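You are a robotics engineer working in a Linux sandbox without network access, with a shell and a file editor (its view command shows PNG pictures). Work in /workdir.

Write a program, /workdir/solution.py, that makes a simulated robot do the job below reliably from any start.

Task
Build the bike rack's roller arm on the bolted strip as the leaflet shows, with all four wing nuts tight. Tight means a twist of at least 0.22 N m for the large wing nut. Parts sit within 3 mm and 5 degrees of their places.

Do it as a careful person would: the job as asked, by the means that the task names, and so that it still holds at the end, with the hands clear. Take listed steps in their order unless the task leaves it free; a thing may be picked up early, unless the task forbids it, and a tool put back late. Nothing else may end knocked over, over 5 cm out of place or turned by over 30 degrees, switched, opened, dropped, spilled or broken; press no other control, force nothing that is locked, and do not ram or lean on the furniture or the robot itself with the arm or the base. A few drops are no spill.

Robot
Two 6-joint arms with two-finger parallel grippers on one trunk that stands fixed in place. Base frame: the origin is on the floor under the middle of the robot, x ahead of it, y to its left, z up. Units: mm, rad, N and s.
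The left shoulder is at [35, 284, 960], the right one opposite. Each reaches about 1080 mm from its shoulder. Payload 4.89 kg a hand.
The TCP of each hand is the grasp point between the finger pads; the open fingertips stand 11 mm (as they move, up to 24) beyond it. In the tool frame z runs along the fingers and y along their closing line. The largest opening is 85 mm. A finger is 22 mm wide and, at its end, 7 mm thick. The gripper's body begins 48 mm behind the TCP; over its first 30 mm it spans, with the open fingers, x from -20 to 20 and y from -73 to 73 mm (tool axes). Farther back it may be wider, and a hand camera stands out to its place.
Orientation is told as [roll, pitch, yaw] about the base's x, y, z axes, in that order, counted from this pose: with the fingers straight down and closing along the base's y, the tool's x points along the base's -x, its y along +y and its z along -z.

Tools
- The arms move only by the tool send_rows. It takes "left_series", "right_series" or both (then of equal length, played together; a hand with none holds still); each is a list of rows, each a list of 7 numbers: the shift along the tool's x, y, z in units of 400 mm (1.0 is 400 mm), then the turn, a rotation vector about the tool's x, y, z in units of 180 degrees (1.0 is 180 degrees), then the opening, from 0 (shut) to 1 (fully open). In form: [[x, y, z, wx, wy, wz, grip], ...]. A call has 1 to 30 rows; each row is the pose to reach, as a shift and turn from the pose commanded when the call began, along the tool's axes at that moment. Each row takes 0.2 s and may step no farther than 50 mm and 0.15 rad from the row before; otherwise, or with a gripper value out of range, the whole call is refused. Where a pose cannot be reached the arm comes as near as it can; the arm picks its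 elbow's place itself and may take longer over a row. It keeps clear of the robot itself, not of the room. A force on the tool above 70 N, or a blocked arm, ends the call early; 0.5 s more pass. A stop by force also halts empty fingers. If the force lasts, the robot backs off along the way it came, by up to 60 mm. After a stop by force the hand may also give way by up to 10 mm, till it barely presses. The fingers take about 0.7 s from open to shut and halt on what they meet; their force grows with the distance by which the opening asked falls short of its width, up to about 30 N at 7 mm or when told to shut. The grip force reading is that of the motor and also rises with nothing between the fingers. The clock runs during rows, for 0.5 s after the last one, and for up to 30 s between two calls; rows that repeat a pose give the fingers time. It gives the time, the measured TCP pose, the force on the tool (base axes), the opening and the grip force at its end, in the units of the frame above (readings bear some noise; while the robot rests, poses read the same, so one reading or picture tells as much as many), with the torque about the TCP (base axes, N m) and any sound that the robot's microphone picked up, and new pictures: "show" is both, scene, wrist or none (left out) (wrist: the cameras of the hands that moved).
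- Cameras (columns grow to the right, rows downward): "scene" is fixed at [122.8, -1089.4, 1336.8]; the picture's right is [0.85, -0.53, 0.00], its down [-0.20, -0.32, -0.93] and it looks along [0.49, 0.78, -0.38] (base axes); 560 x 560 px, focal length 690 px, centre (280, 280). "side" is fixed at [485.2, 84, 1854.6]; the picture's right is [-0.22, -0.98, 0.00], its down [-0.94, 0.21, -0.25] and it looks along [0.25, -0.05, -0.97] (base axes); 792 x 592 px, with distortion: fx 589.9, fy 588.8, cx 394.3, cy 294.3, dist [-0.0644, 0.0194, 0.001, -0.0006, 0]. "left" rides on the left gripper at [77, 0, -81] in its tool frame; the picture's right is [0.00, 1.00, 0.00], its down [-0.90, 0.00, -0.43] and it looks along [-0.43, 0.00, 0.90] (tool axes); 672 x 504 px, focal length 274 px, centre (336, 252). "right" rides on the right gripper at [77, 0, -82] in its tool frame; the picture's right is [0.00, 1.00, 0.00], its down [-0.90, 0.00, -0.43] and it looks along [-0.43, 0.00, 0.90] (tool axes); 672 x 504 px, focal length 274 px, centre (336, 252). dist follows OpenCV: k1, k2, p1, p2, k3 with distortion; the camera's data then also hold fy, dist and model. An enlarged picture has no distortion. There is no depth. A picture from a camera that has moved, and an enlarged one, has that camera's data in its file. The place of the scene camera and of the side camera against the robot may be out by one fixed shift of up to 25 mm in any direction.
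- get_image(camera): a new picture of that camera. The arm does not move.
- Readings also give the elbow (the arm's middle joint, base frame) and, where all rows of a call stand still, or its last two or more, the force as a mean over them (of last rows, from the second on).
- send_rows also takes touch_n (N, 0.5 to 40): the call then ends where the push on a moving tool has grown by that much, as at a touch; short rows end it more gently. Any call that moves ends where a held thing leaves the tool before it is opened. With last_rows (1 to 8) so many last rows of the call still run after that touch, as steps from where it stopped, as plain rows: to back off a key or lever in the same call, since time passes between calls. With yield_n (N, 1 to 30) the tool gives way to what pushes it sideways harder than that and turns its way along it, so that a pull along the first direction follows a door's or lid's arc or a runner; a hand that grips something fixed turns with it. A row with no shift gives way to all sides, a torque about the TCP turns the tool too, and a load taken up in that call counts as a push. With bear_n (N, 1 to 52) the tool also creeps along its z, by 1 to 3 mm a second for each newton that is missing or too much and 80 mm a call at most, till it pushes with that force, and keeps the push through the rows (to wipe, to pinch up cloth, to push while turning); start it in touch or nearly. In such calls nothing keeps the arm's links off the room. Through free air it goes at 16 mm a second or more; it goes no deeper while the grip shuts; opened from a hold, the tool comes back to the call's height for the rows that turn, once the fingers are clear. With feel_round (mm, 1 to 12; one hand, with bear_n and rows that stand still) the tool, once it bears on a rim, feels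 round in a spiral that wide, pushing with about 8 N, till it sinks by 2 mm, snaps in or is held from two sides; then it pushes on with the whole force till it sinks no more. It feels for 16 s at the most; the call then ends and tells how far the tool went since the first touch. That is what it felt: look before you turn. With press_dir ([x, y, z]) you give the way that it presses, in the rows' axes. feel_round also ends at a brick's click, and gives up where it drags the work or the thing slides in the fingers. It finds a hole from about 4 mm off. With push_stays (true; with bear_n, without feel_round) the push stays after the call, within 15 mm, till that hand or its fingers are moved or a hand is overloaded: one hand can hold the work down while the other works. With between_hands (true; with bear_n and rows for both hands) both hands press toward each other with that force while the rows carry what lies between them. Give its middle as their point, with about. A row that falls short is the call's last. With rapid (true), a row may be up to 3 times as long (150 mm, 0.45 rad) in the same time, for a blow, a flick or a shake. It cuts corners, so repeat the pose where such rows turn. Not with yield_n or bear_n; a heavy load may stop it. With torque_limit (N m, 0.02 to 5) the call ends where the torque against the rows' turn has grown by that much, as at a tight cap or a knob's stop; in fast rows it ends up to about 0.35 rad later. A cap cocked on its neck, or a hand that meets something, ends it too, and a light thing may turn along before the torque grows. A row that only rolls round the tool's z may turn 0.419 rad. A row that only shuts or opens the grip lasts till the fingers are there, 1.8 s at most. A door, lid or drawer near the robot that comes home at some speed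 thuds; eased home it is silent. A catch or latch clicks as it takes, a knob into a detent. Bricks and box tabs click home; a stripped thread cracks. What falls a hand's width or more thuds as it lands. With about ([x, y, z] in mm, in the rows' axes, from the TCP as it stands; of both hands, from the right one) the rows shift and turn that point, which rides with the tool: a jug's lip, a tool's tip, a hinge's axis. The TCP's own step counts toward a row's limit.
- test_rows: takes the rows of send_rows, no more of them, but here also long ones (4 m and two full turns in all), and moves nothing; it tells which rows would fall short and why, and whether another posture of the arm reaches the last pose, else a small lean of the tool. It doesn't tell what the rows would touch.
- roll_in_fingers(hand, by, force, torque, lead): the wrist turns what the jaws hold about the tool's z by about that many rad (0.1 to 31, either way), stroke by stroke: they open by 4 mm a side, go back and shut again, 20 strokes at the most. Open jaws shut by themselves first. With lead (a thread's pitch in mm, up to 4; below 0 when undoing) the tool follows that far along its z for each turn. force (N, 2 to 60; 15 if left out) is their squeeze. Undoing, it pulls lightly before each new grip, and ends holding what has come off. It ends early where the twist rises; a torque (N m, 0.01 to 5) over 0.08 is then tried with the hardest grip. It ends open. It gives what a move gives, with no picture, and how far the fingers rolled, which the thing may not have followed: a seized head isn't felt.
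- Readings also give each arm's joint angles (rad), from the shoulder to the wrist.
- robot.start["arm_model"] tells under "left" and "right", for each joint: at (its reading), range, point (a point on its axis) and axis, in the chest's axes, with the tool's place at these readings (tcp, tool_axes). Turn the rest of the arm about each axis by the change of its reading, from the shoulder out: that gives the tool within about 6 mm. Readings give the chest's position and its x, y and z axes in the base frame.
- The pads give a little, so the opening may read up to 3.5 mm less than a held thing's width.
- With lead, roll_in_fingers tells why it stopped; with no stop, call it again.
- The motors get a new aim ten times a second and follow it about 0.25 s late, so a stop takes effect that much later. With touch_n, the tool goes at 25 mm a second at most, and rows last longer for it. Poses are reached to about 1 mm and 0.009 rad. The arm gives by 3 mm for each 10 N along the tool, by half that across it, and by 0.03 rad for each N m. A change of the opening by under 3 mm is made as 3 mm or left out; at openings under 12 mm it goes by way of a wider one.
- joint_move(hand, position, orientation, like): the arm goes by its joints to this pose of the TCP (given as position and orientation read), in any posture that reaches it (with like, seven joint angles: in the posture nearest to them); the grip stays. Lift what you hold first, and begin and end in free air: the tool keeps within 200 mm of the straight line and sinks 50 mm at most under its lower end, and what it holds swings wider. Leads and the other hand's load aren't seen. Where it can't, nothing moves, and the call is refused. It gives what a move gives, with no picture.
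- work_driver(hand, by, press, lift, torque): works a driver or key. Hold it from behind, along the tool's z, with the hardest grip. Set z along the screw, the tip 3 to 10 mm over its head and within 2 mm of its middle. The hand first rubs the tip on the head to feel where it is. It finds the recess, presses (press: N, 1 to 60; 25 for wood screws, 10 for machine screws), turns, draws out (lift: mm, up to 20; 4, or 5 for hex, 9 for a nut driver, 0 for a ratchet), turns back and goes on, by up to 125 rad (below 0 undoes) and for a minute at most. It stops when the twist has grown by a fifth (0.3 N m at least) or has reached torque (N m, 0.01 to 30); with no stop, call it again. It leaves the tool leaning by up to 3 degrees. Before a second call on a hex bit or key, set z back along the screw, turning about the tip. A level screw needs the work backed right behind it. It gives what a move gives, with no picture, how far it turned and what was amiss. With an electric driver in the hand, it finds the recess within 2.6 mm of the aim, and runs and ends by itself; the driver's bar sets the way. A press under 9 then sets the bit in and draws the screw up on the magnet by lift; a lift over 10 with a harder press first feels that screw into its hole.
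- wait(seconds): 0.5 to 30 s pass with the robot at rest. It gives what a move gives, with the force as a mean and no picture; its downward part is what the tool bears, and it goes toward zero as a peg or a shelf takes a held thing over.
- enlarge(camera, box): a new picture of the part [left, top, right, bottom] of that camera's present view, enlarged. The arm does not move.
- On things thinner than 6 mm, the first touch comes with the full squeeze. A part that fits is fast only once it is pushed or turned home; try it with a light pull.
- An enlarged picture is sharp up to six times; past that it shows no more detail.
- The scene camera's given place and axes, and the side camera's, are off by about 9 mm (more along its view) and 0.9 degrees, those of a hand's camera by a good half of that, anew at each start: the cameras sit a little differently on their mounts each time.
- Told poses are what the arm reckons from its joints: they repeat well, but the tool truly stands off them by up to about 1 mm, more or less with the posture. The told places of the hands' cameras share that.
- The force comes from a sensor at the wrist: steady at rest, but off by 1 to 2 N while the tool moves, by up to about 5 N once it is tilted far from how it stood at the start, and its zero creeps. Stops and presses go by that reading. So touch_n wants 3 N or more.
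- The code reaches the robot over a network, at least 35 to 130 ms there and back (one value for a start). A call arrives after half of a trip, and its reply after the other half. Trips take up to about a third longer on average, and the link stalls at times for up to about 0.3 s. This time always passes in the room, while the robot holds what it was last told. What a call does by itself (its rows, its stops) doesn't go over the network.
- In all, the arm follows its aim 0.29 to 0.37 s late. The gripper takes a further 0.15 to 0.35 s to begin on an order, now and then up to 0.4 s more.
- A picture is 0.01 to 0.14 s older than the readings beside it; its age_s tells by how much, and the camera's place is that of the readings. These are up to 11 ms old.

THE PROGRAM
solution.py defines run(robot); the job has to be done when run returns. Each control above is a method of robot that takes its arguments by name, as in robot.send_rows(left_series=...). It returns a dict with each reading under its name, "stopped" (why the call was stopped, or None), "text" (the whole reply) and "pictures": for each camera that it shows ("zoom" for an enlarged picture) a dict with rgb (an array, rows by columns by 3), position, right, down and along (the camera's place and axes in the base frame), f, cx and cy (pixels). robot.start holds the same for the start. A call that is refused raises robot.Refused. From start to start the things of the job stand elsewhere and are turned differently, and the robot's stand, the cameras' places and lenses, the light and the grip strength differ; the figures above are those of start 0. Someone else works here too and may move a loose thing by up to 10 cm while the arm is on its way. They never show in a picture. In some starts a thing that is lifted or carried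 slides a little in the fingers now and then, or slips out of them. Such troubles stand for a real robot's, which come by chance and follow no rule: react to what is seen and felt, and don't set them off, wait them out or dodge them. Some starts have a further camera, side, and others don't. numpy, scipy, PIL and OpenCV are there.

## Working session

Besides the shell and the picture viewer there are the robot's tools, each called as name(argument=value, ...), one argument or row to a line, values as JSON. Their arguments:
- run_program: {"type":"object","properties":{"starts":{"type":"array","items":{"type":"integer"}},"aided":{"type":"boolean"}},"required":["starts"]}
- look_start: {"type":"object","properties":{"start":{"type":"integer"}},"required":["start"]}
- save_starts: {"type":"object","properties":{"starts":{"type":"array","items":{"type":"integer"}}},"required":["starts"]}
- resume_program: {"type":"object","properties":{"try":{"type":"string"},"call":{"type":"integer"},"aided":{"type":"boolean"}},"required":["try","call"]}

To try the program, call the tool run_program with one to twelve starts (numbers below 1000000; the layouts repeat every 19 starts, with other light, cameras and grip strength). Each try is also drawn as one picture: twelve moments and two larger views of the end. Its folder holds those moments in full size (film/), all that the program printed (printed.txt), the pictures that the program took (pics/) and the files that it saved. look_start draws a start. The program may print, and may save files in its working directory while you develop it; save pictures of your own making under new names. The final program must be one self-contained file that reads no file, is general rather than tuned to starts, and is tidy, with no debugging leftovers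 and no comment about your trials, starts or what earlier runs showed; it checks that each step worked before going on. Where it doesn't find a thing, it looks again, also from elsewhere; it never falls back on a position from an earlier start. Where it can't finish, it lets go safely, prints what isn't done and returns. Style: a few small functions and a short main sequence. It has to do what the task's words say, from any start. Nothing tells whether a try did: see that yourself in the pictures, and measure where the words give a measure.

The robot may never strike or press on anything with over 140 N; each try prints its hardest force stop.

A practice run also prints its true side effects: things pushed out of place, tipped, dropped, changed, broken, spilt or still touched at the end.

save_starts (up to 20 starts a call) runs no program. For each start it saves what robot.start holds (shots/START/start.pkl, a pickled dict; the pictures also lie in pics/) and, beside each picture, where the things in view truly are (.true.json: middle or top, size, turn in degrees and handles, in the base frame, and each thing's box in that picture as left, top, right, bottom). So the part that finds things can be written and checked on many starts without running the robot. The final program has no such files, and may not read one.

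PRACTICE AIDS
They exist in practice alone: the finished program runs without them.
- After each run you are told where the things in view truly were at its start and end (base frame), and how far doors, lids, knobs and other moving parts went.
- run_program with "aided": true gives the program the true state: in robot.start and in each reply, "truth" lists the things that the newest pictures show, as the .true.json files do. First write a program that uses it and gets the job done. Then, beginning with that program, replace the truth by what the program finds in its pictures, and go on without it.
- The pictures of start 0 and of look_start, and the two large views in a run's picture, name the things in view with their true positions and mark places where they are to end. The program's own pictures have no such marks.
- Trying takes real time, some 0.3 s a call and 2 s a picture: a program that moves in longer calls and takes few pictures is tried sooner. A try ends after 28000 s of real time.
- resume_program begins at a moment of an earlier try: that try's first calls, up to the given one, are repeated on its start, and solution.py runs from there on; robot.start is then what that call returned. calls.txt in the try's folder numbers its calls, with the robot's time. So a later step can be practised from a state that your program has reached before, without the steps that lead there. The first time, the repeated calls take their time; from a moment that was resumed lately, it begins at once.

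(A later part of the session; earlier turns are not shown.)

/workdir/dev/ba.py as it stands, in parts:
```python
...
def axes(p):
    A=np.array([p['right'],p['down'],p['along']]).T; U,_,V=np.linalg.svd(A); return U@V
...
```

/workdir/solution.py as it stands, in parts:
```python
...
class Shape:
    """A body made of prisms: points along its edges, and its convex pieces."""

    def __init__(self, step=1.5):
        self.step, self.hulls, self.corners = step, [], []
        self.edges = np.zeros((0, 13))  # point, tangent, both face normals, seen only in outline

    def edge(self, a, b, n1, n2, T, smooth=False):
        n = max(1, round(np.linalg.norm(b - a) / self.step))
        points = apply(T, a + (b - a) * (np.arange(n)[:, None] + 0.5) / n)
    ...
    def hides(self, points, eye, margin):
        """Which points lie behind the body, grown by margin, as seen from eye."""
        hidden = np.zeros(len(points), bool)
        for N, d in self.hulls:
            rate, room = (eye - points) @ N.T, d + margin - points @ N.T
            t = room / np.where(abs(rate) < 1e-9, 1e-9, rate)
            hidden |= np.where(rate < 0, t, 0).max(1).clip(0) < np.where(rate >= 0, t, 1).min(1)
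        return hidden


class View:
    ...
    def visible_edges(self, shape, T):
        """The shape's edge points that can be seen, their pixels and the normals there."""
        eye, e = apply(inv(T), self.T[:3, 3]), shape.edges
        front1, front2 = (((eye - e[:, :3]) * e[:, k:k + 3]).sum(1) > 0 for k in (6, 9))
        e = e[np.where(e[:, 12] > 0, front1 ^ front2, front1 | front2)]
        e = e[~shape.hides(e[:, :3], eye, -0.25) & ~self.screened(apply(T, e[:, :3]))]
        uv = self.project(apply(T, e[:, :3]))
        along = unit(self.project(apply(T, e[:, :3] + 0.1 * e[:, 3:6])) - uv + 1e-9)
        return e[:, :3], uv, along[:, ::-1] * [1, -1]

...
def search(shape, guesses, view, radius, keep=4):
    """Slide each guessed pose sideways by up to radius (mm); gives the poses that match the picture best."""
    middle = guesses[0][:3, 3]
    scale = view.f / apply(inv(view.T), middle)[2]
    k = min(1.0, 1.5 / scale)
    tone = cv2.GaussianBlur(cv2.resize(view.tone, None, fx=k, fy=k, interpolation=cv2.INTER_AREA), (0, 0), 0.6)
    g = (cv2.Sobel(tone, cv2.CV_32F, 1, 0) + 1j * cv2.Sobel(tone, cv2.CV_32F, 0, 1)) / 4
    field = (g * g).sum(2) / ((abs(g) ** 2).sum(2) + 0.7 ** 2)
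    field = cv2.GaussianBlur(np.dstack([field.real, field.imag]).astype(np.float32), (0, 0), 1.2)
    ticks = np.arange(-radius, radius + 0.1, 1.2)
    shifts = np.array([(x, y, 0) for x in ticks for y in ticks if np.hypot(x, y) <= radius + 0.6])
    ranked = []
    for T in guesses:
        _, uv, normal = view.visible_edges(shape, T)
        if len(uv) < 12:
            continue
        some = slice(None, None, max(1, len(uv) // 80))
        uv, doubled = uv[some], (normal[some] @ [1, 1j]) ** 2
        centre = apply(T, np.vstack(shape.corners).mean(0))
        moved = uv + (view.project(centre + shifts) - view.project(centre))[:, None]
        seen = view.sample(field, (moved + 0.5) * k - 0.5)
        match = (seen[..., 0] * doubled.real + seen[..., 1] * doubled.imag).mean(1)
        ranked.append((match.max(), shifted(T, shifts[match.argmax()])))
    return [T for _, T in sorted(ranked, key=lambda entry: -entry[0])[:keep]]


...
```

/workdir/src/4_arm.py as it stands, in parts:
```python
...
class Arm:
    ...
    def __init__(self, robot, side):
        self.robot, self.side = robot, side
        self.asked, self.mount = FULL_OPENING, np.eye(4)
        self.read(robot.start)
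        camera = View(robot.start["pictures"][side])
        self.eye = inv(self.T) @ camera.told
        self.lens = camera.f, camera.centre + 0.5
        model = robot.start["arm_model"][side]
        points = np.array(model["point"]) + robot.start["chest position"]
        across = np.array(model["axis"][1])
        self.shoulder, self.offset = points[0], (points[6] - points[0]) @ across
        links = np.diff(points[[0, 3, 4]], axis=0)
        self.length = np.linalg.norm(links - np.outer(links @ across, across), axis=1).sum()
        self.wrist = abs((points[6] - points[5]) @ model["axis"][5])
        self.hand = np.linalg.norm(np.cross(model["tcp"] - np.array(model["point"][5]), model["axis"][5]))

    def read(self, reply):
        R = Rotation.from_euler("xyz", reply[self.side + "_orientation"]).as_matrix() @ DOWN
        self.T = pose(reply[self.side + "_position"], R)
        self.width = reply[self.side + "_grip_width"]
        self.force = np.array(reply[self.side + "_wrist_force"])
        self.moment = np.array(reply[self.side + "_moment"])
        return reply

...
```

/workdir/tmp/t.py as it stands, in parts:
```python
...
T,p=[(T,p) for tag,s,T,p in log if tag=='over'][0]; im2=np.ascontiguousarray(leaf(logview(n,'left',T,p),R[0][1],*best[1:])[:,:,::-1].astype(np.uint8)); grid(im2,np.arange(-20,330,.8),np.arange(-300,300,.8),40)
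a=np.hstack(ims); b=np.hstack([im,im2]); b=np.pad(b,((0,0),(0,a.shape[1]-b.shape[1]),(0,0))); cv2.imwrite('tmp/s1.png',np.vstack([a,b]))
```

```bash
cd /workdir; mkdir -p old; cp -r src old/src0; cp dev/*.py old/; 
cat > src/1_geom.py <<'E'
"""Builds the bike rack's roller arm on its bolted strip, in the order of the leaflet.

Parts are found, and found again before each grasp and each insertion, by fitting edge models to the
pictures of the hand cameras. Poses are 4 x 4 matrices in mm; angles are in degrees.
"""
import copy
import itertools
from dataclasses import dataclass
from functools import cached_property, lru_cache

import cv2
import numpy as np
from scipy.spatial.transform import Rotation

# ---------------------------------------------------------------- poses

X, Y, Z = np.eye(3)
norm = np.linalg.norm


def unit(v):
    return v / norm(v, axis=-1, keepdims=True)


def turn(axis, degrees=None):
    """Rotation about an axis by degrees, or by a rotation vector."""
    return Rotation.from_rotvec(axis if degrees is None else np.radians(degrees) * np.asarray(axis)).as_matrix()


def rotvec(R):
    return Rotation.from_matrix(R).as_rotvec()


def swing(a, b):
    """The shortest rotation that takes direction a to direction b."""
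    return Rotation.align_vectors([b], [a])[0].as_matrix()


def pose(p=(0, 0, 0), R=np.eye(3)):
    T = np.eye(4)
    T[:3, :3], T[:3, 3] = R, p
    return T


def spin(axis, degrees):
    return pose(R=turn(axis, degrees))


def inv(T):
    return pose(-T[:3, :3].T @ T[:3, 3], T[:3, :3].T)


def apply(T, points):
    """Points (n x 3, or one) moved by a pose, or by each of a stack of poses."""
    origin = T[:3, 3] if T.ndim == 2 else T[:, None, :3, 3]
    return np.asarray(points, float) @ np.swapaxes(T[..., :3, :3], -1, -2) + origin


def shifted(T, by):
    T = T.copy()
    T[..., :3, 3] += by
    return T


def tilt_of(T):
    return np.degrees(np.arccos(np.clip(abs(T[..., 2, 2]), 0, 1)))


def levelled(T):
    return pose(T[:3, 3], swing(T[:3, 2], Z * np.sign(T[2, 2])) @ T[:3, :3])


def angle_between(A, B):
    return np.degrees(norm(rotvec(A[:3, :3].T @ B[:3, :3])))


E
cat > src/2_edges.py <<'E'
# ---------------------------------------------------------------- shapes

def ring(radius, n=40, at=(0, 0)):
    a = (np.arange(n) + 0.5) * 2 * np.pi / n
    return np.c_[np.cos(a), np.sin(a)] * radius + at


def rectangle(dx, dy, at=(0, 0)):
    return np.array([[dx, -dy], [dx, dy], [-dx, dy], [-dx, -dy]], float) + at


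def outward(outline):
    """An anticlockwise outline in the plane z = 0, and the normals of its sides."""
    flat = np.c_[outline, np.zeros(len(outline))]
    return flat, unit(np.cross(np.roll(flat, -1, 0) - flat, Z))


class Solid:
    """A convex body."""

    def __init__(self, corners, normals):
        self.corners, self.normals, self.offsets = corners, normals, (corners @ normals.T).max(0)
        self.centre = corners.mean(0)
        self.radius = norm(corners - self.centre, axis=1).max()

    def at(self, T):
        return Solid(apply(T, self.corners), self.normals @ T[:3, :3].T)

    def hides(self, points, eye, margin):
        """Which points lie behind the body, grown by margin, as seen from eye."""
        rate, room = (eye - points) @ self.normals.T, self.offsets + margin - points @ self.normals.T
        t = room / np.where(abs(rate) < 1e-9, 1e-9, rate)
        return np.where(rate < 0, t, 0).max(1).clip(0) < np.where(rate >= 0, t, 1).min(1)


def prism(outline, z0, z1):
    flat, normals = outward(outline)
    return Solid(np.vstack([flat + z0 * Z, flat + z1 * Z]), np.vstack([normals, Z, -Z]))


def box(xs, ys, zs):
    return prism(rectangle(np.ptp(xs) / 2, np.ptp(ys) / 2, (np.mean(xs), np.mean(ys))), *zs)


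class Shape:
    """A body made of prisms: points along its edges, and its convex pieces."""

    def __init__(self, step=1.5):
        self.step, self.solids = step, []
        self.edges = np.zeros((0, 13))  # point, tangent, both faces' normals, seen only in outline

    def edge(self, a, b, n1, n2, T=np.eye(4), smooth=False):
        n = max(1, round(norm(b - a) / self.step))
        points = apply(T, a + (b - a) * (np.arange(n)[:, None] + 0.5) / n)
        rest = np.r_[T[:3, :3] @ unit(b - a), T[:3, :3] @ n1, T[:3, :3] @ n2, smooth]
        self.edges = np.vstack([self.edges, np.c_[points, np.tile(rest, (n, 1))]])

    def add(self, outline, z0, z1, T=np.eye(4), pieces=None, bevel=0.0):
        flat, normals = outward(outline)
        top, bottom = (z1 - bevel) * Z, (z0 + bevel) * Z
        for a, b, n, before in zip(flat, np.roll(flat, -1, 0), normals, np.roll(normals, 1, 0)):
            self.edge(a + top, b + top, n, Z, T)
            self.edge(a + bottom, b + bottom, n, -Z, T)
            self.edge(a + bottom, a + top, n, before, T, smooth=True)
        self.solids += [prism(piece, z0, z1).at(T) for piece in pieces or [outline]]
        return self

    def drill(self, radius, z0, z1, places=((0, 0),)):
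        for place in places:
            rim = outward(ring(radius, 24, place))[0]
            for a, b in zip(rim, np.roll(rim, -1, 0)):
                self.edge(a + z1 * Z, b + z1 * Z, Z, Z)
                self.edge(a + z0 * Z, b + z0 * Z, -Z, -Z)
        return self

    def at(self, T):
        return [solid.at(T) for solid in self.solids]

    @cached_property
    def points(self):
        return self.edges[::1 + len(self.edges) // 400, :3]

    @cached_property
    def centre(self):
        return (self.edges[:, :3].min(0) + self.edges[:, :3].max(0)) / 2


# ---------------------------------------------------------------- fitting shapes to pictures

class View:
    """A picture with its camera's pose; screens are the solids known to stand in the way."""

    def __init__(self, picture, T, screens=()):
        self.T, self.screens, self.rgb = T, list(screens), np.asarray(picture["rgb"])[..., :3]
        self.f, self.centre = picture["f"], np.array([picture["cx"], picture["cy"]]) - 0.5
        self.size = np.array(self.rgb.shape[1::-1])
        self.light = cv2.GaussianBlur((self.rgb.astype(np.float32) / 255) ** 2.2, (0, 0), 0.8)
        self.tone = np.sqrt(255 * self.light ** (1 / 2.2) + 8)

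    def behind(self, screens, T=None):
        """The same picture with further screens, or as if taken from another pose."""
        view = copy.copy(self)
        view.screens, view.T = self.screens + screens, self.T if T is None else T
        return view

    def project(self, points):
        q = apply(inv(self.T), points)
        return q[..., :2] / np.maximum(q[..., 2:], 1) * self.f + self.centre

    def inside(self, uv, border=3):
        return ((uv > border) & (uv < self.size - 1 - border)).all(-1)

    def screened(self, points):
        hidden, eye = ~self.inside(self.project(points)), self.T[:3, 3]
        if self.screens:
            towards = np.array([solid.centre for solid in self.screens]) - eye
            grazing = (towards ** 2).sum(1) - np.array([solid.radius + 1 for solid in self.screens]) ** 2
            near = (unit(points - eye) @ towards.T > np.sqrt(grazing.clip(0))).any(0) | (grazing < 0)
            for solid in itertools.compress(self.screens, near):
                hidden |= solid.hides(points, eye, 1.0)
        return hidden

    def visible_edges(self, shape, T):
        """The shape's edge points that can be seen, their pixels and the normals there."""
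        eye, e = apply(inv(T), self.T[:3, 3]), shape.edges
        front1, front2 = (((eye - e[:, :3]) * e[:, k:k + 3]).sum(1) > 0 for k in (6, 9))
        e = e[np.where(e[:, 12] > 0, front1 ^ front2, front1 | front2)]
        hidden = [solid.hides(e[:, :3], eye, -0.25) for solid in shape.solids]
        e = e[~np.any([self.screened(apply(T, e[:, :3])), *hidden], 0)]
        uv = self.project(apply(T, e[:, :3]))
        along = unit(self.project(apply(T, e[:, :3] + 0.1 * e[:, 3:6])) - uv + 1e-9)
        return e[:, :3], uv, along[:, ::-1] * [1, -1]

    def find_edges(self, points, uv, normal, span):
        """For each edge point the best edge in the picture within span (pixels), and its clearness."""
        s = np.arange(-int(span) - 2, int(span) + 3)
        line = uv[:, None] + s[None, :, None] * normal[:, None]
        profile = sum(sample(self.light, line + k * normal[:, None, ::-1] * [1, -1]) for k in (-2, 0, 2)) / 3
        profile *= 3.6 * (profile.mean(1, keepdims=True) + 0.003) ** -0.77
        slope = norm(profile[:, 2:] - profile[:, :-2], axis=2)
        left, mid, right, s = slope[:, :-2], slope[:, 1:-1], slope[:, 2:], s[2:-2]
        clear = np.where((mid >= left) & (mid > right), mid ** 2 / (mid ** 2 + 0.5 ** 2), 0)
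        best = (clear * np.exp(-(s / span) ** 2)).argmax(1)
        a, b, c, clear = (v[np.arange(len(best)), best] for v in (left, mid, right, clear))
        offset = s[best] + np.clip(0.5 * (c - a) / np.maximum(2 * b - a - c, 1e-6), -0.5, 0.5)
        return uv + offset[:, None] * normal, clear

    def top_view(self, image, frame, xs, ys):
        """The image laid on the frame's plane z = 0, and where it has any content."""
        uv = self.project(apply(frame, np.stack(np.broadcast_arrays(xs[:, None], ys[None], 0.0), -1)))
        return sample(image, uv), self.inside(uv)


def sample(image, uv):
    uv = uv.astype(np.float32)
    return cv2.remap(image, uv[..., 0], uv[..., 1], cv2.INTER_LINEAR, borderMode=cv2.BORDER_REPLICATE)


def fit(shape, T, view, slack, axes=np.eye(3)):
    """Fit a shape's pose to a view; it may shift (3 x mm) and turn (3 x degrees) by about slack along the axes.

    Gives the pose and the share of the shape's edges that the picture bears out."""
    sigma, x = np.r_[slack[:3], np.radians(slack[3:])] + 1e-6, np.zeros(6)
    steps, centre, share = np.diag([0.1] * 3 + [0.002] * 3), apply(T, shape.centre), 0.0
    scale = view.f / max(apply(inv(view.T), centre)[2], 30)

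    def nudged(by):
        R = turn(axes @ by[3:])
        return pose(centre + axes @ by[:3] - R @ centre, R) @ T

    for reach in (3, 2, 1.2, 0.7, 0.5):
        points, uv, normal = view.visible_edges(shape, nudged(x))
        if len(points) < 15:
            return T, 0.0
        found, clear = view.find_edges(points, uv, normal, max(reach * scale, 1.5))
        e, *moved = (((view.project(apply(nudged(at), points)) - found) * normal).sum(1) / scale
                     for at in (x, *(x + steps)))
        J, dx = (np.array(moved) - e).T / steps.sum(0), np.zeros(6)
        for width in (1, 0.5, 0.3):
            w = clear / (1 + ((e + J @ dx) / (width * reach)) ** 2) ** 2 / (0.5 * reach) ** 2
            dx = -np.linalg.solve(J.T * w @ J + np.diag(sigma ** -2), J.T * w @ e + x / sigma ** 2)
        x += dx
        share = np.mean(clear * np.exp(-0.5 * ((e + J @ dx) / max(0.25, 0.7 / scale)) ** 2))
    return nudged(x), share


def search(shape, guesses, view, radius, keep):
    """Slide each guessed pose sideways by up to radius (mm); gives the poses that match the picture best."""
    camera, outline = inv(view.T), apply(guesses[0], shape.points)
    scale = view.f / max(apply(camera, outline.mean(0))[2], 30)
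    pixels, margin = view.project(outline), 1.3 * scale * (radius + 25)
    low = np.clip(pixels.min(0) - margin, 0, view.size - 20).astype(int)
    high = np.clip(pixels.max(0) + margin, low + 20, view.size).astype(int)
    k = min(1.0, 1.5 / scale)
    tone = cv2.resize(view.tone[low[1]:high[1], low[0]:high[0]], None, fx=k, fy=k, interpolation=cv2.INTER_AREA)
    tone = cv2.GaussianBlur(tone, (0, 0), 0.6)
    g = (cv2.Sobel(tone, cv2.CV_32F, 1, 0) + 1j * cv2.Sobel(tone, cv2.CV_32F, 0, 1)) / 4
    field = (g * g).sum(2) / ((abs(g) ** 2).sum(2) + 0.7 ** 2)  # the edges' doubled directions
    field = cv2.GaussianBlur(np.dstack([field.real, field.imag]).astype(np.float32), (0, 0), 1.2)
    ticks = np.arange(-(radius // 1.3), radius // 1.3 + 1) * 1.3
    shifts = np.array([(x, y, 0) for x in ticks for y in ticks if np.hypot(x, y) <= radius + 0.6])
    ranked = []
    for T in guesses:
        points, _, normal = view.visible_edges(shape, T)
        if len(points) < 15:
            continue
        some = np.linspace(0, len(points) - 1, min(len(points), 60 + len(points) // 5)).astype(int)
        doubled = (normal[some] @ [1, 1j]) ** 2
        weight = np.exp(3 * (doubled[:, None] / doubled).real).sum(1) ** -0.5  # rare directions count more
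        q = (apply(camera @ T, points[some]) + (shifts @ camera[:3, :3].T)[:, None]).astype(np.float32)
        seen = sample(field, (q[..., :2] / q[..., 2:] * view.f + view.centre - low + 0.5) * k - 0.5)
        match = (seen[..., 0] * doubled.real + seen[..., 1] * doubled.imag) @ weight / weight.sum()
        ranked.append((match.max(), shifted(T, shifts[match.argmax()])))
    return [T for _, T in sorted(ranked, key=lambda entry: -entry[0])[:keep]]


def best_fit(shape, guesses, view, radius, slack, keep=3, axes=np.eye(3)):
    fits = [fit(shape, T, view, slack, axes) for T in search(shape, guesses, view, radius, keep)]
    return max(fits, key=lambda entry: entry[1], default=(guesses[0], 0.0))


E
sed -i 's/def find_edges(self, points, uv, normal, span)/def find_edges(self, uv, normal, span)/; s/view.find_edges(points, uv, normal,/view.find_edges(uv, normal,/' src/2_edges.py
cat > src/3_parts.py <<'E'
# ---------------------------------------------------------------- the kit

BOLT_Y = (141.5, 45.0, -45.0, -141.5)  # along the strip
BOLT_TOP, BOARD, PITCH = 119.3, 15.0, 1.25
HOLES = [(0, y) for y in BOLT_Y]
WING = [(7.7, 2.9), (12.9, 4.6), (19.7, 13.2), (19.7, 20.35), (15.85, 23.2), (11.6, 21.7), (6.5, 10.0)]
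HALF_FORK = [(18.8, 66), (-30, 66), (-84.8, 54), (-84.8, 36), (-40, 28), (-22.4, 14)]


def disc(radius, height, hole, sides=40, bevel=0.0):
    return Shape().add(ring(radius, sides), 0, height, bevel=bevel).drill(hole, 0, height)


def wing_nut():
    shape = Shape(1.0).add(ring(8.25, 32), 0, 11.7, bevel=0.6).drill(4.2, 0, 11.7)
    for s in (1, -1):
        shape.add(WING, -2, 2, pose(R=np.c_[s * Y, Z, s * X]))
    return shape


def tyre_fork():
    half, prong = np.array(HALF_FORK), np.array([(-19, 66), *HALF_FORK[1:], (-19, 14)])
    outline = np.vstack([half, (-19.2, 0), half[::-1] * [1, -1]])
    pieces = [rectangle(19, 66), prong, prong[::-1] * [1, -1]]
    return Shape(2.5).add(outline, 0, BOARD, pieces=pieces).drill(4.7, 0, BOARD, HOLES[1:3])


def bolted_strip():
    shape = Shape(3.0).add(rectangle(19, 166.5), 0, BOARD)
    shape.edges = shape.edges[(shape.edges[:, 2] > BOARD - 1) | (abs(shape.edges[:, 1]) < 135)]
    for place in HOLES:
        shape.add(ring(4, 12, place), BOLT_TOP - 21.6, BOLT_TOP - 1.5)
    return shape


SHAPE = dict(flange=disc(24.9, 8, 4.65, bevel=0.5), roller=disc(17.5, 60, 5.05, bevel=0.4),
             spacer=disc(20.05, 30.5, 4.6, sides=8), washer=disc(11.95, 3, 5.1, bevel=0.5),
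             cover=Shape(3.0).add(rectangle(19, 166.5), 0, BOARD).drill(4.7, 0, BOARD, HOLES),
             fork=tyre_fork(), nut=wing_nut())
STRIP = bolted_strip()
TIP = Shape(1.0).add(ring(4, 24), -21.6, -1.5).drill(3, 0, 0)
BOLTS = [prism(ring(4, 12, place), BOARD, BOLT_TOP) for place in HOLES]
SPINS = dict(flange=24, roller=24, washer=24, spacer=8, nut=2, cover=2, fork=1)  # like poses about the hole

# The leaflet's steps: the part, the places along the strip, the height of the seat.
OUTER, INNER = BOLT_Y[::3], BOLT_Y[1:3]
LEAFLET = [("flange", OUTER, 15), ("roller", OUTER, 23), ("flange", OUTER, 83), ("spacer", INNER, 15),
           ("fork", [0], 45.5), ("spacer", INNER, 60.5), ("cover", [0], 91), ("washer", BOLT_Y, 106),
           ("nut", BOLT_Y, 109)]

# The mat and what is fixed to it, about the middle of the strip.
MAT_X, MAT_Y, TABLE = (-185, 135), (-460, 460), -12.0
PEGS = [(0, -235 - 55 * k) for k in range(4)]
RESTS = [("cover", (100, 0, 12)), ("fork", (104, 330, 12))] + [("washer", (*peg, 12)) for peg in PEGS]
FIXTURES = ([box((-32, 32), (s * 135, s * 179), (0, 12)) for s in (1, -1)]
            + [box((76, 124), (s * 81, s * 99), (0, 12)) for s in (1, -1)]
            + [box((14, 124), (330 + s * 36, 330 + s * 54), (0, 12)) for s in (1, -1)]
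            + [prism(ring(r, 12, peg), 0, top) for peg in PEGS for r, top in ((9, 12), (2.7, 20))])


@lru_cache(None)
def symmetries(kind):
    """The moves of a part that leave it looking the same."""
    height = 2 * SHAPE[kind].centre[2]
    flips = [np.eye(4)] + [pose(height * Z, turn(X, 180))] * (kind != "nut")
    return np.array([flip @ spin(Z, 360 * k / SPINS[kind]) for flip in flips for k in range(SPINS[kind])])


E
rm src/4_arm.py
cat > dev/off.py <<'E'
# offline helpers
import glob, json, sys, os, pickle, time
for _f in sorted(glob.glob('/workdir/src/[0-9]*.py')): exec(compile(open(_f).read(),_f,'exec'))
np.set_printoptions(precision=2,suppress=True,linewidth=170)
def told_pose(p): return pose(p["position"], Rotation.from_matrix(np.c_[p["right"],p["down"],p["along"]]).as_matrix())
def heading(v): return np.degrees(np.arctan2(v[1], v[0]))
def load(f):
    p=json.load(open(f[:-4]+'.json')); p['rgb']=cv2.imread(f)[:,:,::-1].copy(); return p
def draw(view,items,k=1,crop=None,solids=()):
    im=cv2.resize(view.rgb[:,:,::-1].astype(np.uint8),None,fx=k,fy=k,interpolation=cv2.INTER_CUBIC); U=[]
    for s in solids:
        uv=(view.project(s.corners)+0.5)*k-0.5; n=len(uv)//2
        for a in (uv[:n],uv[n:]): cv2.polylines(im,[(a*16).astype(np.int32)],True,(255,255,0),1,cv2.LINE_AA,4)
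    for s,T in items:
        _,uv,_=view.visible_edges(s,T); U.append(uv)
        for u in (uv+0.5)*k-0.5: cv2.circle(im,tuple((u*16).astype(int)),14,(255,0,255),-1,cv2.LINE_AA,4)
    if crop:
        U=np.vstack(U)*k
        if len(U)==0: U=np.array([[336*k,252*k]])
        c=(U.min(0)+U.max(0))/2; r=max((U.max(0)-U.min(0)).max()*0.65,30)
        im=cv2.resize(cv2.getRectSubPix(im,(int(2*r),int(2*r)),tuple(map(float,c))),(crop,crop),interpolation=cv2.INTER_AREA)
    return im
def sheet(ims,cols,out='tmp/s1.png'):
    ims=list(ims)
    while len(ims)%cols: ims.append(np.zeros_like(ims[0]))
    cv2.imwrite(out,np.vstack([np.hstack(ims[i:i+cols]) for i in range(0,len(ims),cols)]))
def label(im,t,y=14):
    cv2.putText(im,t,(3,y),0,0.45,(0,0,0),3); cv2.putText(im,t,(3,y),0,0.45,(0,255,255),1); return im
COVER={0:(920,-15),1:(870,-165),2:(820,-165),3:(820,-65),4:(920,-15),5:(770,-65),6:(770,-65),7:(920,-15),8:(920,35),9:(820,-115),10:(970,-15),11:(870,-15),12:(870,-65),13:(820,-15),14:(920,-165),15:(820,-15),16:(920,-115),17:(920,-165),18:(870,-115)}
HAVE=[0,1,2,3,4,5,7,8,9,10,11,13,14,15,17,18]
def getlog(n): return pickle.load(open(glob.glob(f'/workdir/runs/01[01]_start{n}/log.pkl')[0],'rb'))
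def tiles(log,side):
    P=[p for tag,s,T,p in log if tag=='tile' and s==side]
    return dict(P[0],rgb=np.vstack([np.hstack([P[0]['rgb'],P[1]['rgb']]),np.hstack([P[2]['rgb'],P[3]['rgb']])]))
def truth(n):
    out=[]
    for f in glob.glob(f'/workdir/shots/{n}/pics/*.true.json'):
        for t in json.load(open(f))['things']:
            if not any(t['centre']==o['centre'] for o in out): out.append(t)
    return out
EYE=pickle.load(open('/workdir/tmp/eye.pkl','rb'))
def logview(n,side,T,p):
    E0,E=EYE[n,side]; return View(p,pose(T[:3,3],told_pose(p)[:3,:3]@E0[:3,:3].T)@E)
def survey_view(n,side,log=None):
    log=log or getlog(n); T=[T for tag,s,T,p in log if s==side and tag=='tile'][0]; return logview(n,side,T,tiles(log,side))
E
cat > dev/f1.py <<'E'
exec(open('dev/off.py').read())
BOTH=bolted_strip().add(rectangle(19,166.5,(100,0)),12,27).drill(4.7,12,27,[(100,y) for y in BOLT_Y])
ims=[]
n=5; log=getlog(n)
for side in ('left','right'):
    v=survey_view(n,side,log); B=pose([COVER[n][0]-100,COVER[n][1],752])
    T,s=best_fit(BOTH,[B],v,6,[3,3,3,.5,.5,1]); print(T[:3,3]-B[:3,3],np.degrees(rotvec(T[:3,:3])),s)
    im=draw(v,[],1,solids=[f.at(T) for f in FIXTURES+[box(MAT_X,MAT_Y,(-12,0))]])
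    ims.append(im[130:960])
sheet(ims,1)
E
python3 dev/f1.py
```

```text
[-0.62  0.47 -0.01] [-0.05  0.11 -0.09] 0.7833337676216334
[-1.43 -0.19 -0.82] [0.01 0.19 0.09] 0.7751610644649297
```

View /workdir/tmp/s1.png

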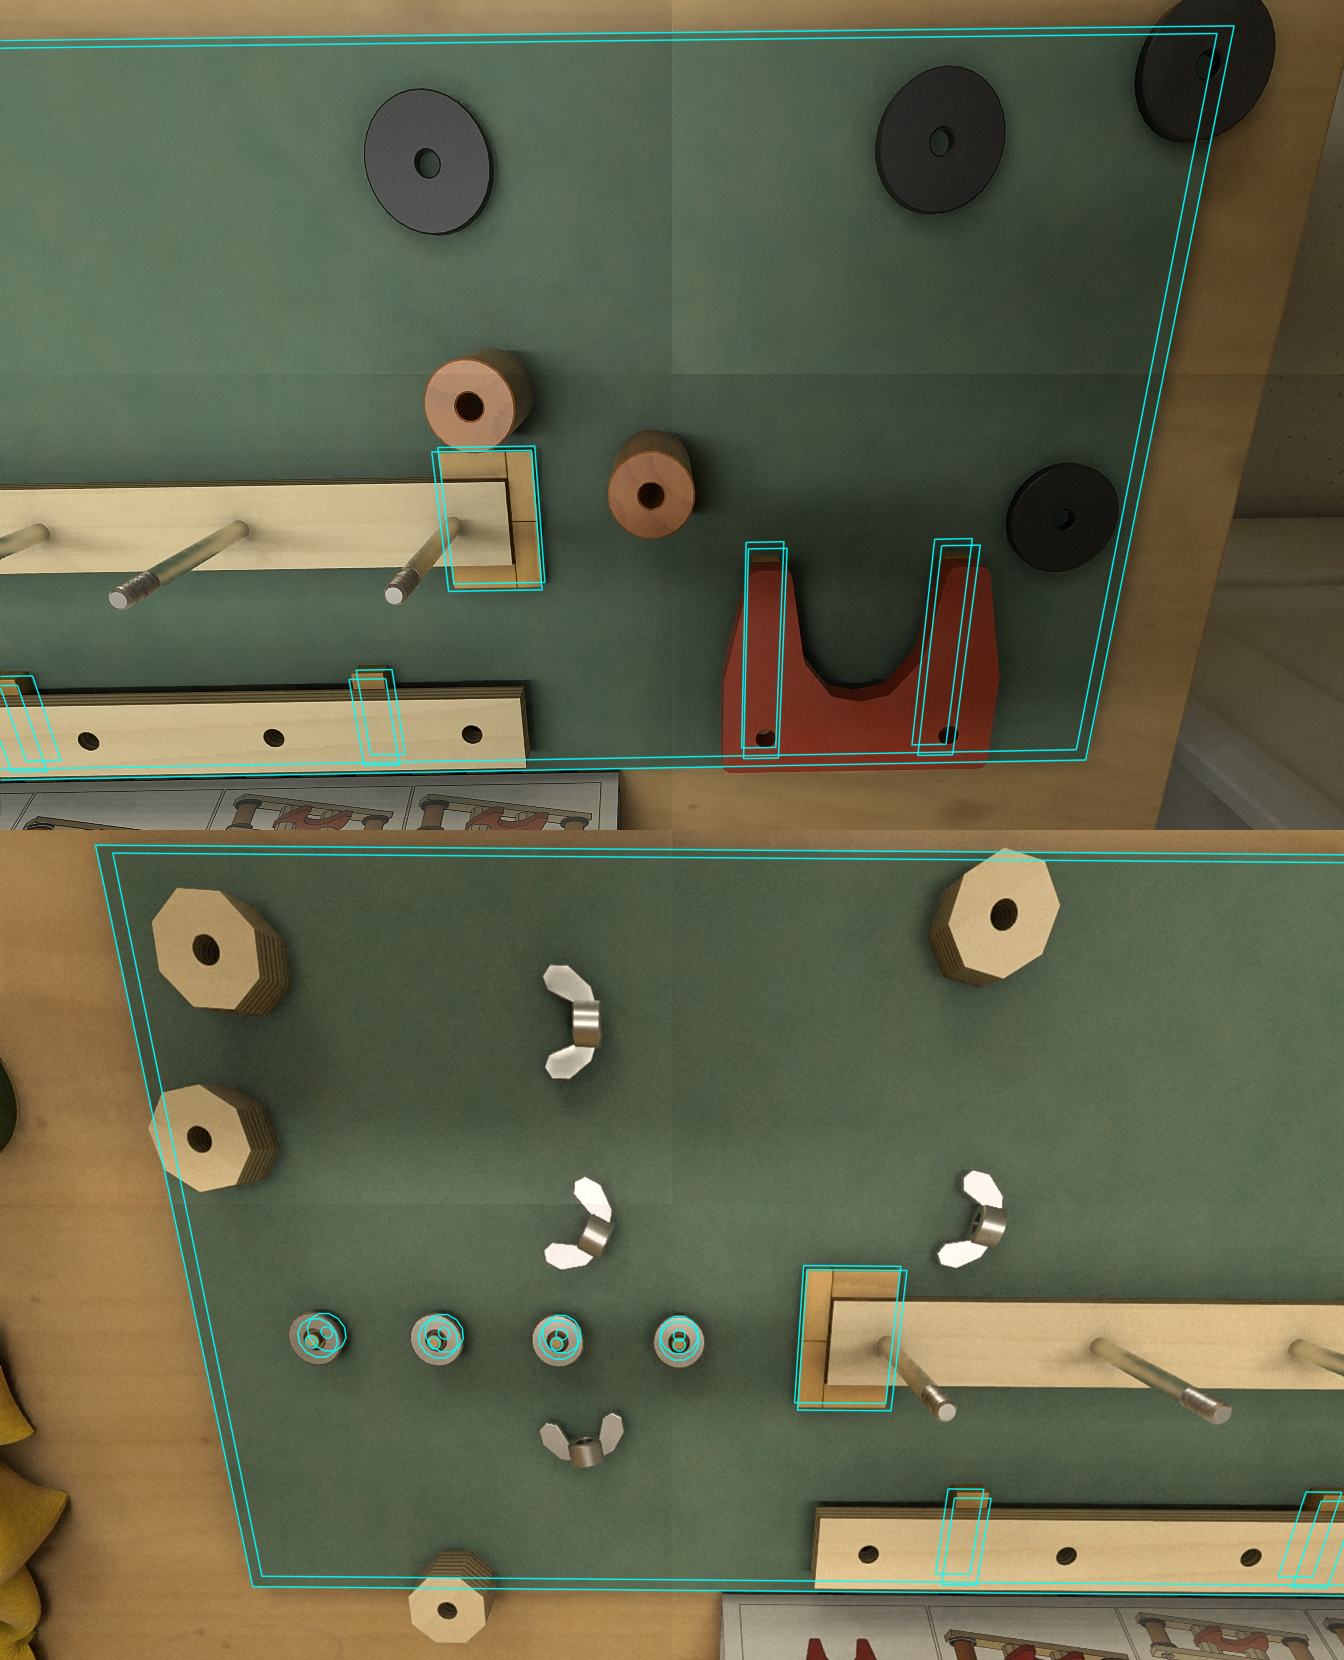

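```bash
cd /workdir; sed -i 's/box((76, 124), (s \* 81, s \* 99)/box((73, 127), (s * 81, s * 99)/; s/box((14, 124), (330 + s \* 36, 330 + s \* 54)/box((17, 124), (330 + s * 36, 330 + s * 54)/' src/3_parts.py
cat > src/5_bench.py <<'E'
# ---------------------------------------------------------------- the bench and what lies on it

@dataclass(eq=False)
class Part:
    kind: str
    T: np.ndarray
    misses: int = 0

    @property
    def shape(self):
        return SHAPE[self.kind]

    @property
    def centre(self):
        return apply(self.T, self.shape.centre)


class Relief:
    """A height map of the bench with the given solids on it."""
    CELL, XS, YS = 2.0, np.arange(-340, 340, 2.0), np.arange(-760, 760, 2.0)

    def __init__(self, frame, solids):
        self.frame, self.grown = frame, {}
        x, y = np.meshgrid(self.XS, self.YS, indexing="ij")
        self.top = np.where((MAT_X[0] <= x) & (x <= MAT_X[1]) & (abs(y) <= MAT_Y[1]), 0, TABLE).astype(np.float32)
        leaflet = (x > LEAFLET_FOOT) & (abs(y) < 225)
        self.top[leaflet] = np.minimum(TABLE + (x[leaflet] - LEAFLET_FOOT) * 2.75, 280)
        self.top[x > WALL] = 2000
        for solid in solids:
            corners = apply(inv(frame), solid.corners)
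            outline, cover = cv2.convexHull(self.cells(corners, 16)[:, ::-1].copy()), np.zeros(self.top.shape, np.uint8)
            cv2.fillConvexPoly(cover, outline, 1, shift=4)
            np.maximum(self.top, corners[:, 2].max(), out=self.top, where=cover > 0)

    def cells(self, points, fine=1):
        cells = (points[..., :2] - [self.XS[0], self.YS[0]]) / self.CELL
        return np.rint(cells.clip(0, np.array(self.top.shape) - 1) * fine).astype(np.int32)

    def headroom(self, points, margin=0):
        """The least height of the points over whatever lies under them or within margin to the side."""
        n = 2 * round(margin / self.CELL) + 1
        if n not in self.grown:
            self.grown[n] = cv2.dilate(self.top, np.ones((n, n), np.uint8))
        points = apply(inv(self.frame), points)
        cells = self.cells(points)
        return (points[..., 2] - self.grown[n][cells[..., 0], cells[..., 1]]).min(-1)

    def rested(self, shape, T):
        """The pose, raised or lowered till the shape rests on the bench."""
        return shifted(T, -self.headroom(apply(T, shape.points)) * Z)


class Bench:
    """What is known of the bench: its level frame, the loose strip, the parts and other things."""

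    def __init__(self, frame):
        self.frame = self.strip = frame
        self.loose, self.mounted, self.clutter = [], [], []

    def things(self, without=None):
        """The solids of all parts, which hide what lies behind them."""
        loose = [solid for part in self.loose if part is not without for solid in part.shape.at(part.T)]
        return loose + [solid for part in self.mounted for solid in part.shape.at(self.strip @ part.T)]

    def fixtures(self):
        return [f.at(self.frame) for f in FIXTURES] + [s.at(self.strip) for s in STRIP.solids[:1] + BOLTS]

    def relief(self, without=None):
        return Relief(self.frame, self.fixtures() + self.things(without) + self.clutter)

    @cached_property
    def ground(self):
        """What loose parts may rest on."""
        low = [f.at(self.frame) for f in FIXTURES + STRIP.solids[:1] if f.corners[:, 2].max() <= BOARD]
        return Relief(self.frame, low)


E
cat >> src/3_parts.py <<'E'
E
sed -i 's/^MAT_X, MAT_Y, TABLE = .*/MAT_X, MAT_Y, TABLE, LEAFLET_FOOT, WALL = (-185, 135), (-460, 460), -12.0, 140, 285/' src/3_parts.py
cat > dev/f2.py <<'E'
exec(open('dev/off.py').read())
BOTH=bolted_strip().add(rectangle(19,166.5,(100,0)),12,27).drill(4.7,12,27,[(100,y) for y in BOLT_Y])
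ims=[]
for n in (11,17,3):
  log=getlog(n)
  for side in ('left','right'):
    v=survey_view(n,side,log); B=pose([COVER[n][0]-100,COVER[n][1],752])
    xs,ys=np.arange(-215,175,1.),np.arange(-520,520,1.)
    tone=np.log(cv2.GaussianBlur(v.light,(0,0),1.0)+0.004)
    top,seen=v.top_view(tone,B,xs,ys)
    x,y=np.meshgrid(xs,ys,indexing='ij'); mat=(x>-185)&(x<135)&(abs(y)<460)
    d=top.copy()
    for z in (mat,~mat): d[z]-=np.median(top[z&seen],0)
    lum=d.mean(2); chroma=norm(d-lum[...,None],axis=2)
    g=np.sqrt((cv2.Sobel(top,cv2.CV_32F,1,0)**2+cv2.Sobel(top,cv2.CV_32F,0,1)**2).mean(2))/8
    sl=slice(500,1040) if side=='left' else slice(0,540)
    im=np.hstack([(np.clip(a,0,1)*255*seen).astype(np.uint8)[:,sl] for a in (chroma/0.6,abs(lum)/2,g/0.2)])
    ims.append(im)
cv2.imwrite('tmp/s1.png',cv2.resize(np.vstack(ims),None,fx=.75,fy=.75,interpolation=cv2.INTER_AREA))
E
python3 dev/f2.py
```

```text
(no output)
```

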